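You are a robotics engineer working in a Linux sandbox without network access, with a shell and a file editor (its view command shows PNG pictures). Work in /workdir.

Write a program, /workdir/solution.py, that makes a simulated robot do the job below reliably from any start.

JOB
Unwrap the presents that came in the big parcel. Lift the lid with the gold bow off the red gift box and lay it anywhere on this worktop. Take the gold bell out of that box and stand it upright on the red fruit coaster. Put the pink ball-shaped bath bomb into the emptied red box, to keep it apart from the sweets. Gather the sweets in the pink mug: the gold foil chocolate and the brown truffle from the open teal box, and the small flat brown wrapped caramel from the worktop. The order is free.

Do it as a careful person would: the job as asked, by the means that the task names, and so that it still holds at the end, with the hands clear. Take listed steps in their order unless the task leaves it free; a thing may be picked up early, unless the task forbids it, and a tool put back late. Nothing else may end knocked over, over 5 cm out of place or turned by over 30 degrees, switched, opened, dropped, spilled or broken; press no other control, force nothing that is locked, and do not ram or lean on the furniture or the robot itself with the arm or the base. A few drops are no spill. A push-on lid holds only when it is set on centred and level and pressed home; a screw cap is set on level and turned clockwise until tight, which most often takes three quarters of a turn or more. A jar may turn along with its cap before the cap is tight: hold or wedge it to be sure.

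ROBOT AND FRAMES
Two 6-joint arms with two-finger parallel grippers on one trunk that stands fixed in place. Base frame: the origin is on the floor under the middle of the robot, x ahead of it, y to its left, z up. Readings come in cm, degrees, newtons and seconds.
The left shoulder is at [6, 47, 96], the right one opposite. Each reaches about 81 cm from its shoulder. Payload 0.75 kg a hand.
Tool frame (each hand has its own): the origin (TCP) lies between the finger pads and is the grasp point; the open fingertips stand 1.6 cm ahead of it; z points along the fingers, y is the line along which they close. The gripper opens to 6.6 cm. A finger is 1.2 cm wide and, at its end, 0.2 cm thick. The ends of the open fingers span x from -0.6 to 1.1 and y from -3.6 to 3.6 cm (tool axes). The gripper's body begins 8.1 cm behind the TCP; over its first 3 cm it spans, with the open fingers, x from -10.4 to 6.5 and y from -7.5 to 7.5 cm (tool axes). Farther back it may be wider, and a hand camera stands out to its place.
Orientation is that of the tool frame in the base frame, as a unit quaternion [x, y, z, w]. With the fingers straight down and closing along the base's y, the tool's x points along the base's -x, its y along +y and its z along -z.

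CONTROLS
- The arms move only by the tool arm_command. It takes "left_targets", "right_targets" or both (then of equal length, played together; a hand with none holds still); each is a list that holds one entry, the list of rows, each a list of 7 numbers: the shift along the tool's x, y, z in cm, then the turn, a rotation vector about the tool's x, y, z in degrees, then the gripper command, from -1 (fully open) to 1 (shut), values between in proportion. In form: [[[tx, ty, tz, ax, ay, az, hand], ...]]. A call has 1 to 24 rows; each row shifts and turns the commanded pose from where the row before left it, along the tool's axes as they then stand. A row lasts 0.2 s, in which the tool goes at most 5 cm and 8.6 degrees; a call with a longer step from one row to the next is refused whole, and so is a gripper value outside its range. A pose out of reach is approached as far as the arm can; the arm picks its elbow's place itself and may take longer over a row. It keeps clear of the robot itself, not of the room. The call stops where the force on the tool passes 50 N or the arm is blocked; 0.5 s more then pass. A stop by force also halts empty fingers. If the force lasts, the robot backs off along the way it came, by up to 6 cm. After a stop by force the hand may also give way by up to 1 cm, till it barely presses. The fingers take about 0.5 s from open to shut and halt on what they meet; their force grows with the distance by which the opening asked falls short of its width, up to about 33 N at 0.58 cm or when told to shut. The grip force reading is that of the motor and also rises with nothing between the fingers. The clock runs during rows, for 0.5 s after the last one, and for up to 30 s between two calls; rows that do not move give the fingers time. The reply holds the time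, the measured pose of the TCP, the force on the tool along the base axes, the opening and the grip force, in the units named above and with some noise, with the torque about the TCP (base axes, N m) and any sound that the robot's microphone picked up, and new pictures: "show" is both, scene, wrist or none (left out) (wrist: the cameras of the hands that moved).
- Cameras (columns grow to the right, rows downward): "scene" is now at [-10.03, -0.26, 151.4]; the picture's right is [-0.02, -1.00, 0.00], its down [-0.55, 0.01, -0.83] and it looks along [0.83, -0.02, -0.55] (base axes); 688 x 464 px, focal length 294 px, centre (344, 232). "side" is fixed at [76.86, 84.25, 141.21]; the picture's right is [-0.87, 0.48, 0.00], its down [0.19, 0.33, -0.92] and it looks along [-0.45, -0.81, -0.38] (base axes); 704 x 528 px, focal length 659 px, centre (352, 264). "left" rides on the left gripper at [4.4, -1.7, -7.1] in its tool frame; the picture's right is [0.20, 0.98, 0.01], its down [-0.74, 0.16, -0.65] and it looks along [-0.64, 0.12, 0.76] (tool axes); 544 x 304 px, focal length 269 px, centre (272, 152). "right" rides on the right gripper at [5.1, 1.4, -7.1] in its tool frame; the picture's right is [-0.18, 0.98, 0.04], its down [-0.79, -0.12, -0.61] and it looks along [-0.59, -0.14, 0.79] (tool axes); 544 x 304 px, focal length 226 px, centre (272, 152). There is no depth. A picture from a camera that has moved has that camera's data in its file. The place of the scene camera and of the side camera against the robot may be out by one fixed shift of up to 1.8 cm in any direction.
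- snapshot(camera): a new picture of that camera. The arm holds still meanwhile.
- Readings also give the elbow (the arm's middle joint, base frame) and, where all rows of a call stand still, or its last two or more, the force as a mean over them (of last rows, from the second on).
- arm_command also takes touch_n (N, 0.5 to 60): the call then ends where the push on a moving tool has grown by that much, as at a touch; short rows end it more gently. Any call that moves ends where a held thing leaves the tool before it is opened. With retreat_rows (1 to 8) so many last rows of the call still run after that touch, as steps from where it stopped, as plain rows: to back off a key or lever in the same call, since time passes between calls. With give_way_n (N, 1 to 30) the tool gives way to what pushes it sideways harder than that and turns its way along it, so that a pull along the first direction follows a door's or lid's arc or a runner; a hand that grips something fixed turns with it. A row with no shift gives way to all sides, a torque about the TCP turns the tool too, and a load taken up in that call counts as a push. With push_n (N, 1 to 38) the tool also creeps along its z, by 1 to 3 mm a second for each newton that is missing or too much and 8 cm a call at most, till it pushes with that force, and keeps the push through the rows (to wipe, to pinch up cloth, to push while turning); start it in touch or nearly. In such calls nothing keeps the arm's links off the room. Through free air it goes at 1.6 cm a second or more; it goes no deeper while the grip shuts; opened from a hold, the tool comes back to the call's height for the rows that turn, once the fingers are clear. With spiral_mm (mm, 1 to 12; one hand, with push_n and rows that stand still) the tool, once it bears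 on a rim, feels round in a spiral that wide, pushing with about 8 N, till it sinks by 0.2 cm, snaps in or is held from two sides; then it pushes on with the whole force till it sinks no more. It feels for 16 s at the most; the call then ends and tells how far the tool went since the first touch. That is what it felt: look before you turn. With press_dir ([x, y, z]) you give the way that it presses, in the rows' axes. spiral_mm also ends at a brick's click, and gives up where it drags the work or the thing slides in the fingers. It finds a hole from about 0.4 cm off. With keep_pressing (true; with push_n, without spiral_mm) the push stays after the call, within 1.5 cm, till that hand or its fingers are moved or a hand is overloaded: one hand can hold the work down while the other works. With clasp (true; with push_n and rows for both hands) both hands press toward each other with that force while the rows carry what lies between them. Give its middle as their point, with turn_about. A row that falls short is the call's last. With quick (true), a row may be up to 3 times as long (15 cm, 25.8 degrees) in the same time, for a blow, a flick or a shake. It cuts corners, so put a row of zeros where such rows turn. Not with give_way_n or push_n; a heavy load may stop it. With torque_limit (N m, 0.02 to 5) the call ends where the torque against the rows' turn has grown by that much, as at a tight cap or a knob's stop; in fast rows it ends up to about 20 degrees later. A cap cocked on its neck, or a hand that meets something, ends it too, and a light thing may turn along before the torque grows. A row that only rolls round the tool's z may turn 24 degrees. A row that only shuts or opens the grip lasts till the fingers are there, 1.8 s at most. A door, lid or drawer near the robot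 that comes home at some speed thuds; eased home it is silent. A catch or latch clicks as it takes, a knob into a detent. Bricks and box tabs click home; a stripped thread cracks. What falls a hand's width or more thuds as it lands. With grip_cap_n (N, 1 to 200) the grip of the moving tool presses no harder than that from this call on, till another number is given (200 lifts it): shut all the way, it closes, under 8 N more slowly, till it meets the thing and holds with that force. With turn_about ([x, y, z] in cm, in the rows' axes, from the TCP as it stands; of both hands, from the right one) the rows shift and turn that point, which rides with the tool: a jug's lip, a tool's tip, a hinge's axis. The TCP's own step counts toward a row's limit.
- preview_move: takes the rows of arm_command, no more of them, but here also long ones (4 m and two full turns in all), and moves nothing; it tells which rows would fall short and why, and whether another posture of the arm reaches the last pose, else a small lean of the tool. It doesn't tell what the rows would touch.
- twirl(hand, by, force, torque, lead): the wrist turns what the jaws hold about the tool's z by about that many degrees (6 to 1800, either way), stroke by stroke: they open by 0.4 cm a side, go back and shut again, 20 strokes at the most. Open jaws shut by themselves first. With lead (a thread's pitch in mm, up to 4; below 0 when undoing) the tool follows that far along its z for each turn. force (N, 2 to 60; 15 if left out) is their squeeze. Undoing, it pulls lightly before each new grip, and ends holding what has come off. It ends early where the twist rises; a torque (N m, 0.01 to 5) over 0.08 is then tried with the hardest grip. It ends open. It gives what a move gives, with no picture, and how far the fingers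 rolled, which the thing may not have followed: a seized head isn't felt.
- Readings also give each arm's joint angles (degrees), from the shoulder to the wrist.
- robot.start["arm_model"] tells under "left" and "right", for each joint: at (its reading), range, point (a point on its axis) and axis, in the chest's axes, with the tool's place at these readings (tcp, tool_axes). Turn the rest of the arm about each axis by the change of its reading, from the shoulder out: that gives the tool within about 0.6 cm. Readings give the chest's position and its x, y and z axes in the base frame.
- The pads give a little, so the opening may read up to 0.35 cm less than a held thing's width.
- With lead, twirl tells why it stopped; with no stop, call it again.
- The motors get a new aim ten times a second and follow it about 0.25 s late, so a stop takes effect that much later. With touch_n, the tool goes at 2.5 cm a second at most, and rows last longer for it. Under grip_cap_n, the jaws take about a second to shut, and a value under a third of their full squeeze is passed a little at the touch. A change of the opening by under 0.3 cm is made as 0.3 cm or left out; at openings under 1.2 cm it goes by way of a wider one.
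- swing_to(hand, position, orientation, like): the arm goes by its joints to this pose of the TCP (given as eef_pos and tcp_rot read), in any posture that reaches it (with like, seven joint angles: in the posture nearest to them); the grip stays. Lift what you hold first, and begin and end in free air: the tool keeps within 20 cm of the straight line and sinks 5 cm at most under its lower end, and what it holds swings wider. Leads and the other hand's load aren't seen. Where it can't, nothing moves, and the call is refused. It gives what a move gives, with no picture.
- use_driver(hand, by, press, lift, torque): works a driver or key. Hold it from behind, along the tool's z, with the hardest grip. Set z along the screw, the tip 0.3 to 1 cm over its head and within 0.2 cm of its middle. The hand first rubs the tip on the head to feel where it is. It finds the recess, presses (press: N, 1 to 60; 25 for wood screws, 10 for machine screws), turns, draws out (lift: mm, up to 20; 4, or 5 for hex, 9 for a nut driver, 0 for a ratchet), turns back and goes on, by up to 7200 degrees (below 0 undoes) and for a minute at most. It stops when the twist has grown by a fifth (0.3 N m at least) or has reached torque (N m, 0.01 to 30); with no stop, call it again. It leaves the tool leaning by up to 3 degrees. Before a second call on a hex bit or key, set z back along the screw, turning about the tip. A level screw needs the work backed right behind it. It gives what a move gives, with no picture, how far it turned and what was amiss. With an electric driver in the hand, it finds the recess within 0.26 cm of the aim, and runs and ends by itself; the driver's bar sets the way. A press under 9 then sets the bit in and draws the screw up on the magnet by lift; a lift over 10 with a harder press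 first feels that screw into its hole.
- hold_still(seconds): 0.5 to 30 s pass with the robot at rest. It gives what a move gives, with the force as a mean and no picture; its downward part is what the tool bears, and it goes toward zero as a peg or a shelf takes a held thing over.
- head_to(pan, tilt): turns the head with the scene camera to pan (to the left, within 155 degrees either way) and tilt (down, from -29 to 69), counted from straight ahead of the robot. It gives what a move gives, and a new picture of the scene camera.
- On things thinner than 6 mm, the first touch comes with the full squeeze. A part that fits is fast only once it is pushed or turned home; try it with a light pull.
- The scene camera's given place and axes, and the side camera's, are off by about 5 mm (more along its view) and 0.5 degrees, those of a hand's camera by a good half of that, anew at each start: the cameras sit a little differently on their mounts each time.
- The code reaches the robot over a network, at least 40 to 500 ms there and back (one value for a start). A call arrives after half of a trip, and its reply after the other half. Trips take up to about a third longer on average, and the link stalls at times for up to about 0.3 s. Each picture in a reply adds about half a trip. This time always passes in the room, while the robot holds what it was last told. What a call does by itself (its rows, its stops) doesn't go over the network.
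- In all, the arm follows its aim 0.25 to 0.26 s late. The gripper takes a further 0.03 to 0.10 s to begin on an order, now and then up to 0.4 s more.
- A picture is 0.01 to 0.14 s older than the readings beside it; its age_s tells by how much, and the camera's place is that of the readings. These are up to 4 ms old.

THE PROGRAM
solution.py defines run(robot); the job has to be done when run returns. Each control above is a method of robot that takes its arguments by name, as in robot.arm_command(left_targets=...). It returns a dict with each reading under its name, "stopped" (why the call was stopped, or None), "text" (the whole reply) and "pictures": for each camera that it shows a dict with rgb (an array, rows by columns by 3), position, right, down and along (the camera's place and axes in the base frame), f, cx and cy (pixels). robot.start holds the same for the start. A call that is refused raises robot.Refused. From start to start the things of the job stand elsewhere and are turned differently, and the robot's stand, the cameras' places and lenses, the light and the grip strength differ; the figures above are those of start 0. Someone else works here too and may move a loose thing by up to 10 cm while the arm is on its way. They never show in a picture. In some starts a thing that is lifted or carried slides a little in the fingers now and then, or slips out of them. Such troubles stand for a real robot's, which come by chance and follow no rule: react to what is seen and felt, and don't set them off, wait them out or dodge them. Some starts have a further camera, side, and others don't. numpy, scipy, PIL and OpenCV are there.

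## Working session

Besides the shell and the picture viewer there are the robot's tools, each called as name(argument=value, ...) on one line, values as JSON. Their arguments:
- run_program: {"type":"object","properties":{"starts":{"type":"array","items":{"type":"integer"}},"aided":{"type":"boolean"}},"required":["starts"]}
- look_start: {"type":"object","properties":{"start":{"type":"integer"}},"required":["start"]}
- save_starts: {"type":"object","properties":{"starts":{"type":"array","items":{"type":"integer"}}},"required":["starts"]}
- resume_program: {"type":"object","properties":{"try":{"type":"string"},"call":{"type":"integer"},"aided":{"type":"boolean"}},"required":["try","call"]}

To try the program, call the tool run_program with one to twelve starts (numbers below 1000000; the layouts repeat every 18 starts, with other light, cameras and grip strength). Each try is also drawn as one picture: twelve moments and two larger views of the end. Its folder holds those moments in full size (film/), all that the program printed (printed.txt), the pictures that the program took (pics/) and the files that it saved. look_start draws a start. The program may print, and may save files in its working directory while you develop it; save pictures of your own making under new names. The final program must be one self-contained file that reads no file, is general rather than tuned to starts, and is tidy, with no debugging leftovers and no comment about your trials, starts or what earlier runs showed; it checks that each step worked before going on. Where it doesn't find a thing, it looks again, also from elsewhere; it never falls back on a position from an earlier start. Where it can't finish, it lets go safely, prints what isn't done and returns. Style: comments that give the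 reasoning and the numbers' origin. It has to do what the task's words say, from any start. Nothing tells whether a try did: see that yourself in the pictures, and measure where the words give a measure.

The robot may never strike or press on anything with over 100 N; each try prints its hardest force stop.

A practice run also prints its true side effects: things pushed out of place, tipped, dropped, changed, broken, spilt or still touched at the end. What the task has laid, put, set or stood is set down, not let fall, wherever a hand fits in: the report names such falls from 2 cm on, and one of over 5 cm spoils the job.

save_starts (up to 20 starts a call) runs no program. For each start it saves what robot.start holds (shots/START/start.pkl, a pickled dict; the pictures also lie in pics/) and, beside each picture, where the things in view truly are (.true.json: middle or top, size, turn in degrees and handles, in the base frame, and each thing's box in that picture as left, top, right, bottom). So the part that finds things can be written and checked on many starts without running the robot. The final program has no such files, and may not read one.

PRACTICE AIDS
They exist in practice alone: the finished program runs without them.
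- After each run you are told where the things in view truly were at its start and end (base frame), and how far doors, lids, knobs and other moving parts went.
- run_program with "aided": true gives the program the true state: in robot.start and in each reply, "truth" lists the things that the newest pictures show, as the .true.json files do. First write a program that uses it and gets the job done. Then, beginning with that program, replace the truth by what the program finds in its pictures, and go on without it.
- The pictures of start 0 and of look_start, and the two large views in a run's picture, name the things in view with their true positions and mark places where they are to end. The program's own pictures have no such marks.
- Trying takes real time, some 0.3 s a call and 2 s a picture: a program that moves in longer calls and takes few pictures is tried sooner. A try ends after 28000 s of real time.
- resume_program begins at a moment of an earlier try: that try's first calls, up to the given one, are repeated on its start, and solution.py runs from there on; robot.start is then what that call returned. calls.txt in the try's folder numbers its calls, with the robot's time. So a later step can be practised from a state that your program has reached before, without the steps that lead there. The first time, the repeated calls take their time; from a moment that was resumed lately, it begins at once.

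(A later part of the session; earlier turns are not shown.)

View /workdir/tmp/m.png

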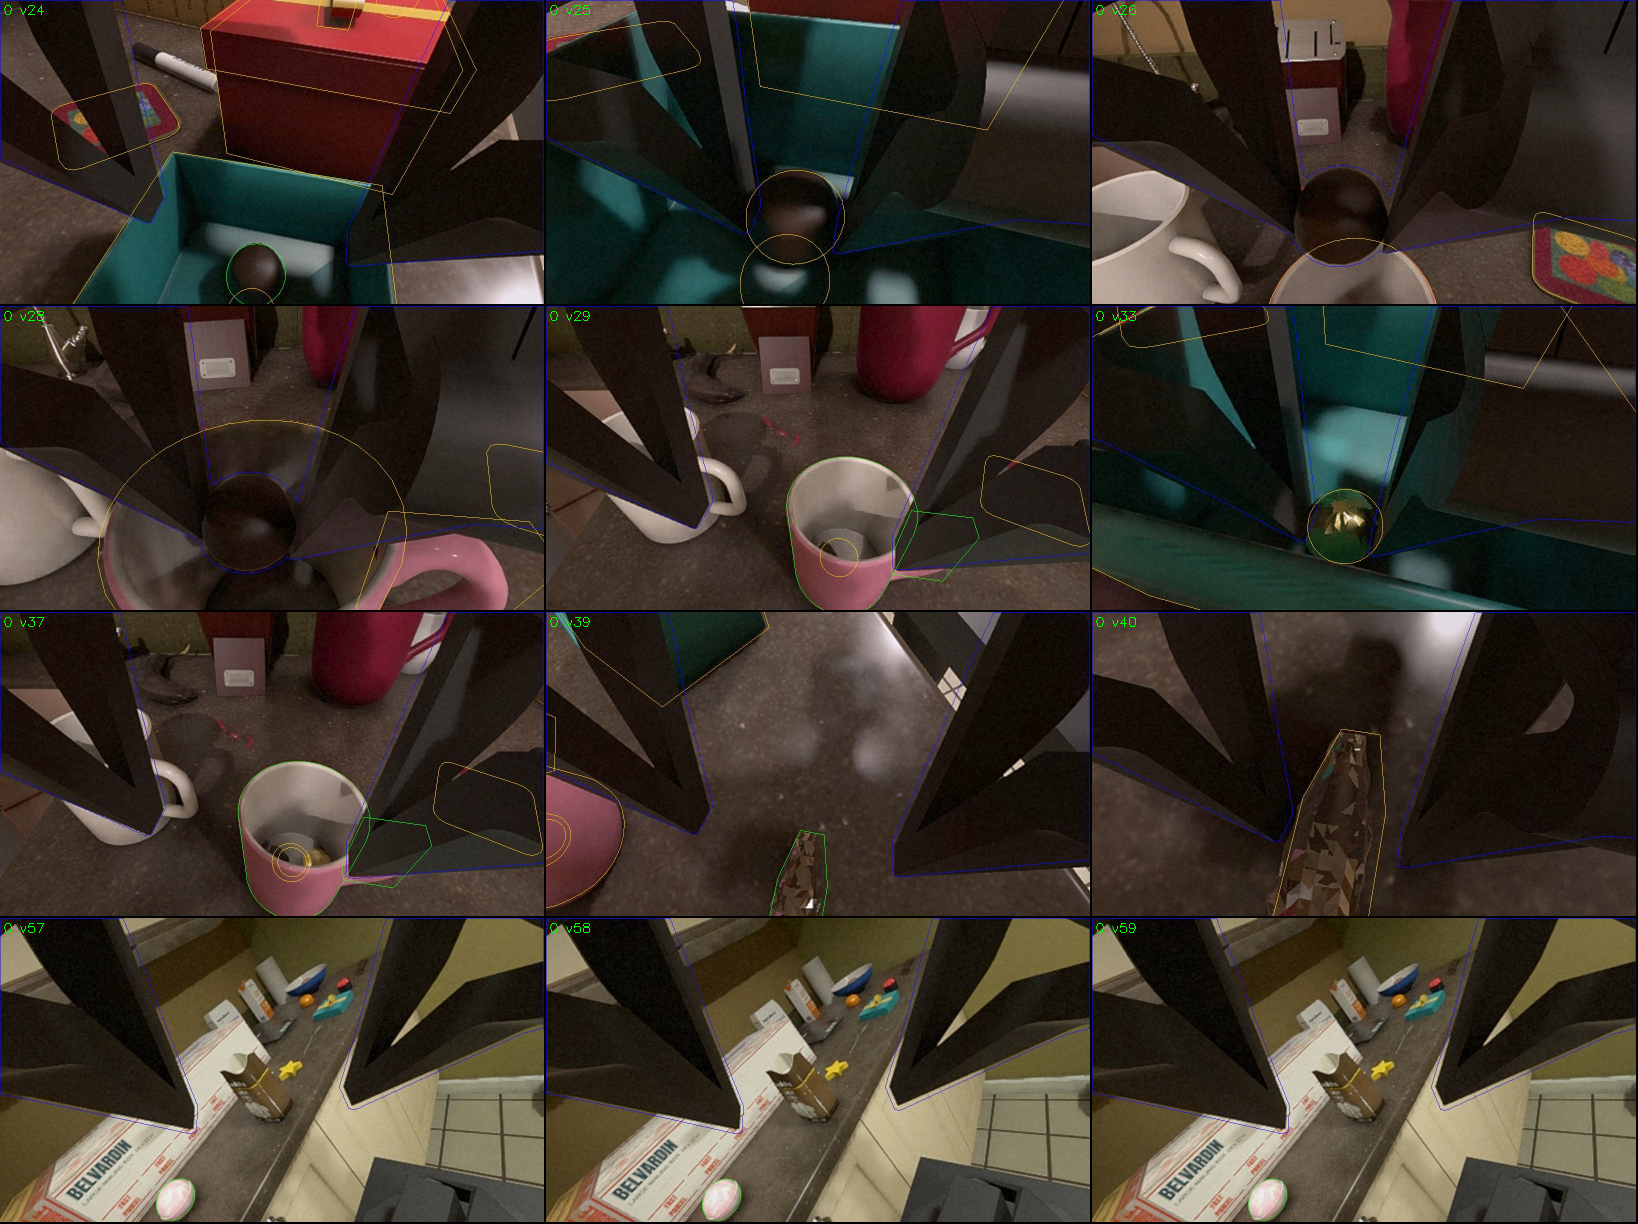

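```bash
cd /workdir && wc -l src/*.py dev/*.py dev/*.sh && cat src/a_kin.py src/b_shapes.py
```

```text
   104 src/a_kin.py
   107 src/b_shapes.py
   318 src/c_vision.py
   350 src/d_world.py
   176 src/e_arm.py
   185 src/f_plan.py
   281 src/g_job.py
    34 dev/e1.py
    37 dev/e2.py
    27 dev/e3.py
    18 dev/e4.py
    35 dev/e5.py
    26 dev/kin.py
     9 dev/load.py
    12 dev/mont.py
    54 dev/off1.py
    15 dev/off2.py
    25 dev/off3.py
    28 dev/off4.py
    23 dev/off5.py
    20 dev/off6.py
    58 dev/pnp.py
    83 dev/rec.py
    48 dev/xlib.py
     6 dev/build.sh
  2079 total
"""Unwrap the presents: lid off, bell onto the coaster, bath bomb into the box, sweets into the mug.

The arms' readings are out by up to 2 cm and 6 degrees, far more than the room that the fingers have
in the boxes and the mug. So one Kalman filter (Belief) holds both the places of the things and the
errors of the arms and cameras, and every picture refines both by fitting outlines. Grips and paths
are chosen from many candidates by reach and clearance. Each thing is looked at again just before it
is gripped, and after it is set down.

Units are cm, degrees and newtons, in the base frame unless said otherwise.
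"""
import itertools

import cv2
import numpy as np
from scipy import ndimage
from scipy.spatial.transform import Rotation

X, Y, UP = np.eye(3)

# ------------------------------------------------------------------------------------ kinematics

# Measured off robot.start["arm_model"]; the upper arm is cranked against its joint's zero.
SHOULDER = {"left": np.array([6.0, 47.0, 96.0]), "right": np.array([6.0, -47.0, 96.0])}
UPPER_ARM, FOREARM, HAND, CRANK = 30.585, 30.0, 20.0, 11.23
# Joints here: waist, shoulder, elbow, forearm roll, wrist pitch, hand roll. The bounds lie inside
# the robot's own, keep the elbow bent (the robot stops at 98 % stretch) and the wrist off its pole.
JOINT_LOW = np.array([-115.0, -70.0, 42.0, -95.0, 18.0, -150.0])
JOINT_HIGH = np.array([115.0, 62.0, 160.0, 95.0, 122.0, 150.0])
WRIST_REACH = 58.4  # from the shoulder, with the elbow at its bound
FINGERS_DOWN = np.diag([-1.0, 1.0, -1.0])
FULL_GAP, TIP = 6.6, 1.6


def turn(axis, degrees):
    """Rotation matrices about one axis, for one angle or an array of them."""
    a = np.radians(np.asarray(degrees, float))[..., None, None]
    k = np.cross(np.eye(3), axis)
    return np.eye(3) + np.sin(a) * k + (1 - np.cos(a)) * (k @ k)


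def rotation(vector):
    return cv2.Rodrigues(np.radians(np.asarray(vector, float)))[0]


def rotation_vector(matrix):
    return Rotation.from_matrix(matrix).as_rotvec(degrees=True)


def length(v):
    return np.linalg.norm(v, axis=-1)


def bearing(v):
    return np.degrees(np.arctan2(v[..., 1], v[..., 0]))


def attitude(yaw, pitch=0.0, lean=0.0):
    """Fingers down, pitched forward about their closing line, leant sideways, then yawed."""
    return turn(UP, yaw) @ turn(X, lean) @ turn(Y, -np.asarray(pitch, float)) @ FINGERS_DOWN


def grid(*axes):
    """All combinations of the values, as one flat array for each axis."""
    return [a.ravel() for a in np.meshgrid(*axes, indexing="ij")]


def forward(side, q):
    """Tool position, tool axes and elbow position for joint angles q (any leading shape)."""
    waist = turn(UP, q[..., 0])
    elbow = SHOULDER[side] + UPPER_ARM * (waist @ turn(Y, q[..., 1] + CRANK))[..., 2]
    fore = waist @ turn(Y, q[..., 1] + q[..., 2])
    tool = fore @ turn(UP, q[..., 3]) @ turn(Y, q[..., 4]) @ turn(UP, q[..., 5])
    return elbow + FOREARM * fore[..., 2] + HAND * tool[..., 2], tool, elbow


def inverse(side, p, tool):
    """Joint angles, elbow up. Out of reach the arm comes out straight, and so out of bounds."""
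    w = p - HAND * tool[..., 2] - SHOULDER[side]
    d = np.clip(length(w), 5.0, UPPER_ARM + FOREARM - 1e-6)
    bend = np.degrees(np.arccos((d * d - UPPER_ARM ** 2 - FOREARM ** 2) / (2 * UPPER_ARM * FOREARM)))
    upper = np.degrees(np.arctan2(length(w[..., :2]), w[..., 2])
                       - np.arccos((d * d + UPPER_ARM ** 2 - FOREARM ** 2) / (2 * UPPER_ARM * d)))
    m = np.swapaxes(turn(UP, bearing(w)) @ turn(Y, upper + bend), -1, -2) @ tool
    return np.stack([bearing(w), upper - CRANK, bend + CRANK, bearing(m[..., 2]),
                     np.degrees(np.arccos(np.clip(m[..., 2, 2], -1, 1))),
                     np.degrees(np.arctan2(m[..., 2, 1], -m[..., 2, 0]))], -1)


def joint_error(side, q, calibration):
    """True minus read joint angles: fixed offsets, and sag in proportion to each joint's load."""
    p, tool, elbow = forward(side, q)
    wrist = p - HAND * tool[..., 2]
    fore = (wrist - elbow) / FOREARM
    across = turn(UP, q[..., 0])[..., 1]
    pitch_axis = np.cross(fore, tool[..., 2])
    pitch_axis = pitch_axis / np.maximum(length(pitch_axis), 1e-6)[..., None]
    weight_at = wrist + 7.0 * tool[..., 2]
    # Each load is the lever of the hand's weight about that joint, as a share of its longest lever.
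    joints = ((across, SHOULDER[side], 60.0), (across, elbow, 35.0),
              (fore, wrist, 7.0), (pitch_axis, wrist, 7.0))
    error = np.zeros(np.shape(q)) + calibration[:6]
    for i, (axis, pivot, longest) in enumerate(joints):
        error[..., i + 1] += calibration[6 + i] * np.sum(axis * np.cross(UP, weight_at - pivot), -1) / longest
    return error


# ---------------------------------------------------------------------------------------- shapes

def block(xs, ys, zs):
    return np.array(list(itertools.product(xs, ys, zs)), float)


def square(side, low, high):
    return block((-side / 2, side / 2), (-side / 2, side / 2), (low, high))


def lathe(profile, count=28):
    """Corner points of a round body, from (radius, height) pairs."""
    a = np.linspace(0, 2 * np.pi, count, endpoint=False)
    return np.vstack([np.c_[r * np.cos(a), r * np.sin(a), np.full(count, z)] for r, z in profile])


def ball(width, height):
    a = np.linspace(0.1, np.pi - 0.1, 13)
    return lathe(zip(width / 2 * np.sin(a), height / 2 * (1 - np.cos(a))))


class Kind:
    """How a thing looks: convex parts about its foot, and the colour class that fills them."""

    def __init__(self, parts, colour, period=0, size_spread=0.005, hollow=None, marks=(), extras=(), wall=0.0):
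        self.parts, self.colour, self.size_spread = parts, colour, size_spread
        self.period = period  # the turn after which it looks the same; 0 for a round thing
        self.hollow = hollow  # an opening that shows another colour
        self.marks = marks  # (part, colour, least share): what tells it from things of like colour
        self.extras = list(extras)  # parts to keep clear of that are left out of the outline
        self.wall = wall  # a vessel's wall thickness
        self.ragged = colour == "mottled"  # its outline is known only roughly
        points = np.vstack(parts)
        self.low, self.high = points.min(0), points.max(0)
        self.middle = (self.low + self.high) / 2


# The goods' sizes, as measured. Each thing's own scale is estimated as well, within size_spread.
BOX_SIDE, BOX_HEIGHT, TEAL_SIDE, TEAL_HEIGHT, BOX_FLOOR = 13.05, 9.75, 10.0, 6.25, 0.4
LID_SIDE, LID_HEIGHT, LID_SEAT = 13.8, 2.4, 7.6
MUG_RADIUS, MUG_HEIGHT, MUG_FLOOR = 3.92, 9.6, 1.0
COASTER_HEIGHT = 0.4
LID = square(LID_SIDE, 0, LID_HEIGHT)
BOW = block((-4.2, 4.2), (-0.9, 0.9), (LID_HEIGHT, LID_HEIGHT + 1.8))
KNOT = square(5, LID_HEIGHT, LID_HEIGHT + 0.6)
MUG_HANDLE = block((MUG_RADIUS, 7.7), (-0.7, 0.7), (2.0, 8.5))
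BELL_BODY = lathe([(3.1, 0), (3.1, 0.2), (1.6, 4.0), (0.8, 5.0)])
KINDS = {
    "gift": Kind([square(BOX_SIDE, 0, BOX_HEIGHT), LID + LID_SEAT * UP], "red with gold", 90,
                 marks=[(KNOT + LID_SEAT * UP, "gold", 0.25)], extras=[BOW + LID_SEAT * UP]),
    "red box": Kind([square(BOX_SIDE, 0, BOX_HEIGHT)], "red", 90, wall=0.3),
    "lid": Kind([LID], "red with gold", 90, marks=[(KNOT, "gold", 0.25)], extras=[BOW]),
    "teal box": Kind([square(TEAL_SIDE, 0, TEAL_HEIGHT)], "teal", 90, wall=0.3),
    "mug": Kind([lathe([(3.1, 0), (3.6, 0.35), (3.85, 1.2), (MUG_RADIUS, MUG_HEIGHT)])], "pink",
                hollow=lathe([(MUG_RADIUS - 0.3, MUG_HEIGHT)]), extras=[MUG_HANDLE], wall=0.45),
    "coaster": Kind([np.vstack([lathe([(1.3, 0), (1.3, COASTER_HEIGHT)], 12) + corner
                                for corner in square(6.7, 0, 0)[::2]])], "colourful", 90,
                    marks=[(square(8.8, 0, 0.4), "red", 0.3), (square(5.8, 0, 0.4), "green or blue", 0.08)]),
    "bath bomb": Kind([ball(6.1, 5.8)], "pale", size_spread=0.05, marks=[(ball(5, 5.5), "rosy", 0.3)]),
    "bell": Kind([lathe([(0.45, 5.2), (0.6, 7.4), (0.3, 8.25)], 12)], "wood", extras=[BELL_BODY]),
    "truffle": Kind([ball(3.1, 2.2)], "cocoa", size_spread=0.02, marks=[(ball(2.5, 2.2), "dull", 0.6)]),
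    "foil chocolate": Kind([ball(2.35, 1.8)], "foil", size_spread=0.02),
    "caramel": Kind([np.vstack([block((-4.7, 4.7), (-0.7, 0.7), (0.7,)),
                                block((-2.0, 2.0), (-1.35, 1.35), (0.3, 1.1)),
                                block((-1.7, 1.7), (-0.6, 0.6), (0, 1.8))])], "mottled", 180,
                    marks=[(block((-4, 4), (-1, 1), (0.9,)), *mark) for mark in (("dull", 0.8), ("brownish", 0.3))]),
}


def placed(points, state, worktop):
    """A thing's points in the base frame; state: x, y, foot over worktop, yaw, width and height scale."""
    a = np.radians(state[3])
    c, s = np.cos(a) * state[4], np.sin(a) * state[4]
    return points @ np.array([[c, s, 0], [-s, c, 0], [0, 0, state[5]]]) + [state[0], state[1], state[2] + worktop]


# Sections of a finger in the tool frame, measured in pictures: z, x from and to, and how far its
# inner and outer faces lie outside half the gap.
FINGER = np.array([[1.45, -0.04, 0.97, 0.0, 0.1], [-2.0, -1.18, 1.6, 0.28, 1.67], [-3.4, -1.9, 1.85, 0.45, 2.4],
                   [-5.3, -2.7, 2.9, 0.7, 2.8], [-6.4, -2.0, 2.2, 0.85, 2.85], [-8.1, -2.0, 2.0, 0.9, 2.85]])
# The rest of the hand: the fingers' rail, the motor, and the large bracket on the side of -x.
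HAND_BLOCKS = [block((-2.1, 2.1), (-7.6, 7.6), (-10.6, -8.1)), block((-3.8, 3.0), (-3.0, 3.0), (-22.0, -10.6)),
               block((-12.0, -3.8), (-2.4, 2.4), (-15.5, -9.8))]


def finger_slice(i, gap, sign):
    return np.vstack([block((x0, x1), sign * (gap / 2 + np.array([y0, y1])), (z,))
                      for z, x0, x1, y0, y1 in FINGER[i:i + 2]])


def hand_parts(gap):
    return [finger_slice(i, gap, sign) for sign in (-1, 1) for i in range(len(FINGER) - 1)] + HAND_BLOCKS


def hand_spheres(gap, lens):
    """Points along the hand's edges, each with the radius that has to stay free around it."""
    spheres = [[*(lens + [0.3, 0, -0.5]), 1.9]]
    for z in np.linspace(FINGER[0, 0], -7.5, 12):
        x0, x1, _, y = (np.interp(z, FINGER[::-1, 0], column[::-1]) for column in FINGER.T[1:])
        spheres += [[x, sign * (gap / 2 + y), z, 0] for x in (x0, x1) for sign in (-1, 1)]
    for part in HAND_BLOCKS:
        xs, ys, zs = (np.linspace(a, b, int((b - a) / step) + 2)
                      for a, b, step in zip(part.min(0), part.max(0), (3, 2.5, 7)))
        spheres += [[*point, 0.3] for point in block(xs, ys, zs) if point[2] == zs[-1] or abs(point[1]) == ys[-1]]
    return np.array(spheres)
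```

```bash
cd /workdir && cat src/e_arm.py src/f_plan.py
```

```text
# ------------------------------------------------------------------------------------------ arms

class Failed(Exception):
    """A step did not work; the text says why."""


class Load:
    """A thing in the fingers: its foot, axes and shape in the tool frame."""

    def __init__(self, name, state, worktop, p, tool):
        kind = KINDS[name]
        self.name, self.state = name, state
        self.foot = (placed(np.zeros(3), state, worktop) - p) @ tool
        self.middle = (placed(kind.middle, state, worktop) - p) @ tool
        self.axes = tool.T @ turn(UP, state[3])
        self.parts = [(placed(part, state, worktop) - p) @ tool for part in kind.parts + kind.extras]
        points = np.vstack(self.parts)
        if len(points) < 30:
            points = np.unique(((points[:, None] + points) / 2).reshape(-1, 3).round(2), axis=0)
        # Farthest-point sampling keeps the extremes, which are what can collide.
        chosen = [length(points - self.middle).argmax()]
        for _ in range(39):
            chosen.append(length(points[:, None] - points[chosen]).min(1).argmax())
        self.points = points[chosen]


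class Arm:
    """One arm, moved in true joint angles, that is, readings corrected by the calibration."""

    # Friction holds each joint this far behind its command (a little under the measured half band).
    FRICTION = np.array([0.12, 0.8, 0.4, 0.12, 0.15, 0.12])

    def __init__(self, robot, side, belief):
        self.robot, self.side, self.belief = robot, side, belief
        self.read(robot.start)
        self.adopt_reading()
        self.opening, self.load = FULL_GAP, None
        self.lens = (np.array(robot.start["pictures"][side]["position"]) - self.read_p) @ self.read_axes

    def read(self, reply):
        self.read_p = np.array(reply[self.side + "_eef_pos"], float)
        self.read_axes = Rotation.from_quat(reply[self.side + "_tcp_rot"]).as_matrix()
        self.motors = inverse(self.side, self.read_p, self.read_axes)
        self.gap = reply[self.side + "_finger_gap"]

    def adopt_reading(self):
        """Rows are relative to the robot's last command, so that command is tracked here."""
        self.aim = self.read_p, self.read_axes
        self.wanted = self.motors.copy()
        self.trim, self.way = np.zeros(6), np.zeros(6)

    def error(self, q):
        return joint_error(self.side, q, self.belief[self.side])

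    @property
    def joints(self):
        return self.motors + self.error(self.motors)

    @property
    def pose(self):
        return forward(self.side, self.joints)[:2]

    def slack(self, q):
        """Degrees left to the nearest joint bound; below 0 the posture is out of reach."""
        motors = q - self.belief[self.side][:6]
        return np.minimum(motors - JOINT_LOW, JOINT_HIGH - motors).min(-1)

    def send(self, rows, **options):
        grip = float(np.clip(1 - 2 * self.opening / FULL_GAP, -1, 1))
        rows = [[*map(float, row), grip] for row in rows]
        for first in range(0, len(rows), 24):
            reply = self.robot.arm_command(**{self.side + "_targets": [rows[first:first + 24]]}, **options)
            self.read(reply)
            if reply["stopped"]:
                self.adopt_reading()
                raise Failed(reply["stopped"])

    def follow(self, path, pace=3.5, rest=1):
        """Go through the postures of path, at most pace cm a row, easing in and out."""
        path = np.atleast_2d(path)
        path = np.vstack([self.motors, path - self.error(path - self.error(path))])
        path = np.clip(path, JOINT_LOW - 2.5, JOINT_HIGH + 2.5)
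        # Rows needed for each leg; a degree at the three big joints moves the tool up to 1.2 cm.
        steps = np.diff(path, axis=0)
        p = forward(self.side, path)[0]
        need = np.max([length(np.diff(p, axis=0)) / pace, length(steps[:, :3]) / (2.2 * pace),
                       np.abs(steps[:, 3:]).max(1) / min(6.0, 3 * pace)], axis=0)
        marks = np.r_[0, np.cumsum(need + 1e-6)]
        count = int(np.ceil(marks[-1])) + (2 if marks[-1] > 1 else 0)
        speeds = np.minimum(1, np.minimum(np.arange(count) + 1, count - np.arange(count)) / 3)
        rows, before = [], self.motors
        for t in np.cumsum(speeds) / speeds.sum() * marks[-1]:
            q = np.array([np.interp(t, marks, column) for column in path.T])
            moved = np.abs(q - before) > 0.08
            self.way = np.where(moved, np.sign(q - before), self.way)
            before = np.where(moved, q, before)
            rows += self.rows_to(*forward(self.side, q + self.trim + self.way * self.FRICTION)[:2])
        self.wanted = path[-1]
        self.send(rows + [np.zeros(6)] * rest)

    def rows_to(self, p, axes):
        """Rows from the last command to this pose, within the 5 cm and 8.6 degrees of a row."""
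        start, frame = self.aim
        spin = rotation_vector(frame.T @ axes)
        count = int(max(length(p - start) / 4.8, length(spin) / 8.3)) + 1
        self.aim = p, axes
        return [np.r_[(frame @ rotation(spin * i / count)).T @ (p - start), spin] / count for i in range(count)]

    def miss(self):
        """From where the tool is to where it was sent."""
        return forward(self.side, self.wanted)[0] - self.read_p

    def learn(self):
        """In free air, what a joint falls short by is sag, to be added to later commands."""
        self.trim = np.clip(self.trim + 0.8 * np.clip(self.wanted - self.motors, -1.5, 1.5), -3, 3)

    def settle(self, within=0.15):
        goal = self.wanted + self.error(self.wanted)
        for _ in range(5):
            if length(self.miss()) < within:
                return
            self.learn()
            self.follow(goal)

    def posture(self, p, axes):
        """Joint angles for a pose; beyond reach the fingers tilt away from the shoulder as far as needed."""
        out = p - SHOULDER[self.side]
        cosine = (out @ out + HAND ** 2 - WRIST_REACH ** 2) / (2 * HAND * length(out))
        excess = np.degrees(np.arccos(axes[:, 2] @ out / length(out)) - np.arccos(np.clip(cosine, -1, 1)))
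        hinge = np.cross(axes[:, 2], out)
        return inverse(self.side, p, turn(hinge / length(hinge), max(excess, 0)) @ axes)

    def line(self, p, axes=None, pace=1.5):
        """Move the tool along a straight line."""
        start, frame = self.pose
        spin = np.zeros(3) if axes is None else rotation_vector(frame.T @ axes)
        shares = np.linspace(0, 1, int(length(p - start)) + 2)[1:]
        self.follow([self.posture(start + t * (p - start), frame @ rotation(t * spin)) for t in shares], pace)

    def approach(self, p, axes, back):
        """Come to p from the side of back, each leg mending the last one's miss. False if held up."""
        for left in (8.0, 6.0, 4.5, 3.2, 2.0, 1.1, 0.4, 0.0):
            if not left or left < (self.pose[0] - p) @ back - 0.5:
                self.line(p + left * back, axes)
                if self.miss() @ back < -0.7:
                    return False
                self.learn()
        return True

    def touch_down(self, p, axes, beyond):
        """Sink toward p and up to so far beyond. At a touch the soft arm stays behind its command."""
        least = np.inf
        for height in np.arange(self.pose[0][2] - p[2] - 0.3, -beyond, -0.3):
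            self.line(p + height * UP, axes)
            least = min(least, -self.miss()[2])
            if -self.miss()[2] > max(least, -0.1) + 0.45:
                return True
        return False

    def open_to(self, gap):
        self.opening = min(gap, FULL_GAP)
        for _ in range(3):
            self.send([np.zeros(6)] * 2)
            if abs(self.gap - self.opening) < 0.35:
                return

    def shut(self, force):
        """Close with that force until the fingers have come to rest."""
        self.opening = 0.0
        for _ in range(6):
            before = self.gap
            self.send([np.zeros(6)] * 2, grip_cap_n=force)
            if abs(self.gap - before) < 0.05:
                return


# -------------------------------------------------------------------------------------- planning

class Plan:
    """The best tool pose of a family, found by a random search that narrows down on its best finds.

    family(*parameters) gives positions, axes and a cost; nearness to joint bounds and obstacles is added.
    """

    WORST = 30.0  # the cost of fingers 3 mm inside a wall, which a light box still gives way to

    def __init__(self, world, arm, family, bounds, gap, load=None, ignore=None, vessel=None, margin=0.0):
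        self.world, self.arm, self.family, self.gap = world, arm, family, gap
        self.load, self.ignore, self.vessel, self.margin = load, ignore, vessel, margin
        low, high = np.array(bounds, float).T
        random = np.random.default_rng(0)
        tries = random.uniform(low, high, (400 * len(low), len(low)))
        for spread in (0.08, 0.04, 0.02, 0.01, 0.0):
            costs = self.rate(tries)
            best = tries[np.argsort(costs)[:12]]
            self.choice, self.cost = best[0], costs.min()
            nearby = np.repeat(best, 15, 0) + random.normal(0, spread, (180, len(low))) * (high - low)
            tries = np.vstack([best, np.clip(nearby, low, high)])

    def rate(self, tries):
        p, axes, cost = self.family(*tries.T)
        q = inverse(self.arm.side, p, axes)
        slack = self.arm.slack(q)
        cost = cost + np.where(slack > 0, 2 * np.exp(-np.abs(slack) / 4), 1000 - slack)
        hopeful = cost < self.WORST
        if hopeful.any():
            rooms = self.world.clearances(self.arm, q[hopeful], self.gap, self.load, self.ignore, self.vessel)
            rooms -= self.margin
            if not self.margin:
                # The clutter map errs on the large side, so it weighs in but forbids no grip.
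                cost[hopeful] += 14 / (1 + np.exp(np.minimum(rooms[0], 9) / np.where(rooms[0] > 0, 0.7, 2.5)))
                rooms = rooms[1:]
            tight = 12 * np.exp(-np.maximum(rooms, -1) / 0.33) + np.exp(-np.maximum(rooms, 0) / 1.2)
            cost[hopeful] += tight.sum(0)
        return np.where(hopeful, cost, cost + 500)

    @property
    def pose(self):
        """The chosen pose, for the things' places as they are now believed."""
        p, axes, _ = self.family(*self.choice[:, None])
        return p[0], axes[0]


def tilted(heading, tilt):
    """Turns that swing what points down toward this heading."""
    return turn(UP, heading) @ turn(Y, -tilt) @ turn(UP, -heading)


def plan_look(world, arm, point, distance, away_from=()):
    """A pose that shows the point between the fingers, from above, past all that could hide it."""
    gaze = np.array([-0.42, 0, 0.91])  # from the lens, just past the fingertips
    out = bearing(point - SHOULDER[arm.side])
    inside = [name for name in world.standing if world.distance(name, point) < 0]

    def family(yaw, heading, tilt, far):
        axes = tilted(out + heading, tilt) @ attitude(out + yaw)
        sight = axes @ gaze
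        cost = 0.2 * (far - distance) + 8 * (1 + sight[:, 2]) + (yaw / 50) ** 2 + (tilt * heading / 2000) ** 2
        ray = point - np.arange(2, 20, 1.5)[:, None, None] * sight
        for name in world.standing.difference(inside):
            cost += 1.5 * np.clip(3 - world.distance(name, ray).min(0), 0, 5)
        for earlier in away_from:
            cost += 4 * np.exp(-(length(sight - earlier) / 0.3) ** 2)
        return point - axes @ arm.lens - far[:, None] * sight, axes, cost

    return Plan(world, arm, family, [(-60, 60), (-60, 60), (-25, 60), (distance, 70)], FULL_GAP, margin=2.5)


def lid_grips(world, arm, name):
    """Across the bow, which is rigid, with the fingertips just above the lid."""
    def family(pitch, along, flip):
        axes = attitude(world.belief[name][3] + 180 * np.round(flip), pitch)
        knot = world.at(name, along[:, None] * X + (KINDS[name].high[2] + 1.0) * UP)
        return knot - axes @ [0.45, 0, 0.9], axes, (pitch / 35) ** 2 + 3 * along ** 2

    return [Plan(world, arm, family, [band, (-1, 1), (0, 1)], 4.6, ignore=name)
            for band in ((-25, 20), (20, 38), (38, 56))]


def bell_grips(world, arm, name):
    """Across the bulge of the wooden handle, 7.3 cm above the bell's lip."""
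    def family(yaw, pitch, depth):
        axes = attitude(yaw, pitch)
        pinch = 0.4 * X + depth[:, None] * UP
        cost = (pitch / 40) ** 2 + 2 * (depth - 0.2) ** 2
        return world.at(name, (0, 0, 7.3)) - np.einsum("nij,nj->ni", axes, pinch), axes, cost

    return [Plan(world, arm, family, [(-180, 180), band, (0.2, 0.9)], 3.8, ignore=name, vessel=world.vessel_of(name))
            for band in ((-15, 20), (20, 32), (32, 42), (42, 56))]


def bomb_grips(world, arm, name):
    """About its middle. It is nearly as wide as the open fingers, and a little less so on a slant."""
    width = 2 * KINDS[name].high[0] * world.belief[name][4]
    slant = np.interp(width, (6.1, 6.5), (0, 22))

    def family(yaw, pitch, lean):
        axes = attitude(yaw, pitch, lean)
        cost = (pitch / 35) ** 2 + ((np.abs(lean) - slant) / 8) ** 2
        return world.middle(name) - axes @ [0.4, 0, 0.5], axes, cost

    return [Plan(world, arm, family, [(-180, 180), (-30, 50), (-25, 25)], FULL_GAP, ignore=name)]


def sweet_grips(world, arm, name):
    """About its middle, by the very fingertips, since the fingers hardly fit into the box or the mug."""
    vessel = world.vessel_of(name)

    def family(yaw, pitch, lean):
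        axes = attitude(yaw, pitch, lean)
        return world.middle(name) - axes @ [0.45, 0, 1.0], axes, (pitch / 25) ** 2 + (lean / 12) ** 2

    gap = 2 * KINDS[name].high[0] + (0.65 if vessel else 2.0)
    return [Plan(world, arm, family, [(-180, 180), (-35, 45), (-25, 25)], gap, ignore=name, vessel=vessel)]


def caramel_grips(world, arm, name):
    """Across it, behind its middle and on a slant, so that it can be fed into the mug end first."""
    def family(pitch, along, flip):
        axes = attitude(world.belief[name][3] + flip, pitch)
        spot = world.middle(name) - (np.sign(pitch) * along)[:, None] * turn(UP, world.belief[name][3] + flip)[..., 0]
        return spot + 0.1 * UP - axes @ [0.45, 0, 0.9], axes, (pitch / 45) ** 2 + 2 * (along - 1.3) ** 2

    return [Plan(world, arm, family, [band, (0, 1.3), (flip, flip)], 4.6, ignore=name)
            for band in ((-42, -25), (-25, -5), (5, 32), (32, 50)) for flip in (0, 180)]


def upright_over(load, spot, yaw, tip=0.0):
    """The tool poses that stand the load there, turned to yaw and tipped a little about the closing line."""
    axes = turn(UP, yaw) @ load.axes.T @ turn(Y, -np.asarray(tip, float))
    return spot - axes @ load.foot, axes


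def onto_coaster(world, arm, load, gap):
    """Tipped by a few degrees, which gains reach, the broad bell still rocks upright by itself."""
    def family(yaw, tip, dx, dy):
        spot = world.at("coaster") + np.c_[dx, dy, COASTER_HEIGHT + 3.1 * np.abs(np.radians(tip))]
        return *upright_over(load, spot, yaw, tip), (tip / 4) ** 2 + 3 * (dx ** 2 + dy ** 2)

    return Plan(world, arm, family, [(-180, 180), (-9, 9), (-0.7, 0.7), (-0.7, 0.7)], gap + 2, load, "coaster")


def into_red_box(world, arm, load, gap):
    def family(yaw, pitch, lean, dx, dy, above):
        axes = attitude(yaw, pitch, lean)
        spot = world.at("red box") + np.c_[dx, dy, BOX_FLOOR + length(load.middle - load.foot) + above]
        return spot - axes @ load.middle, axes, (pitch / 25) ** 2 + (lean / 12) ** 2 + 4 * above

    bounds = [(-180, 180), (-30, 35), (-10, 10), (-2, 2), (-2, 2), (0, 1.2)]
    return Plan(world, arm, family, bounds, FULL_GAP, load, vessel="red box")


def into_mug(world, arm, load, gap):
    """As deep as the fingers fit. The caramel is longer than the mug is wide, so it has to go in steeply."""
    long = load.name == "caramel"

    def family(yaw, pitch, lean, dx, dy, height):
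        axes = attitude(yaw, pitch, lean)
        cost = 2.5 * (height - MUG_HEIGHT + 3.5) + 0.5 * (dx ** 2 + dy ** 2)
        if long:
            cost += 60 * np.maximum(0.8 - np.abs(axes[:, 2] @ load.axes[:, 0]), 0)
        return world.at("mug") + np.c_[dx, dy, height] - axes @ load.middle, axes, cost

    bounds = [(-180, 180), (-45, 50), (-45, 45), (-1.5, 1.5), (-1.5, 1.5), (MUG_HEIGHT - 3.5, MUG_HEIGHT + 1)]
    return Plan(world, arm, family, bounds, gap + 0.4, load, vessel="mug")


def onto_worktop(world, arm, load, gap, liking):
    """On a bare spot; liking(spots) is the cost of each."""
    free = world.free_radius(load.name)
    outline = (load.points - load.foot) @ load.axes * [1, 1, 0]

    def family(x, y, yaw):
        spot = np.c_[x, y, np.full(len(x), world.worktop)]
        room = cell_values(free, spot[:, None] + outline @ turn(UP, -yaw)).min(1)
        room = np.minimum(room, cell_values(free, spot) - KINDS[load.name].high[1])
        return *upright_over(load, spot, yaw), liking(spot) + 5 * np.exp(-room / 1.5) + 100 * (room <= 0)

    return Plan(world, arm, family, [(20, 65), (-60, 60), (-180, 180)], min(gap + 2, FULL_GAP), load, load.name)
```

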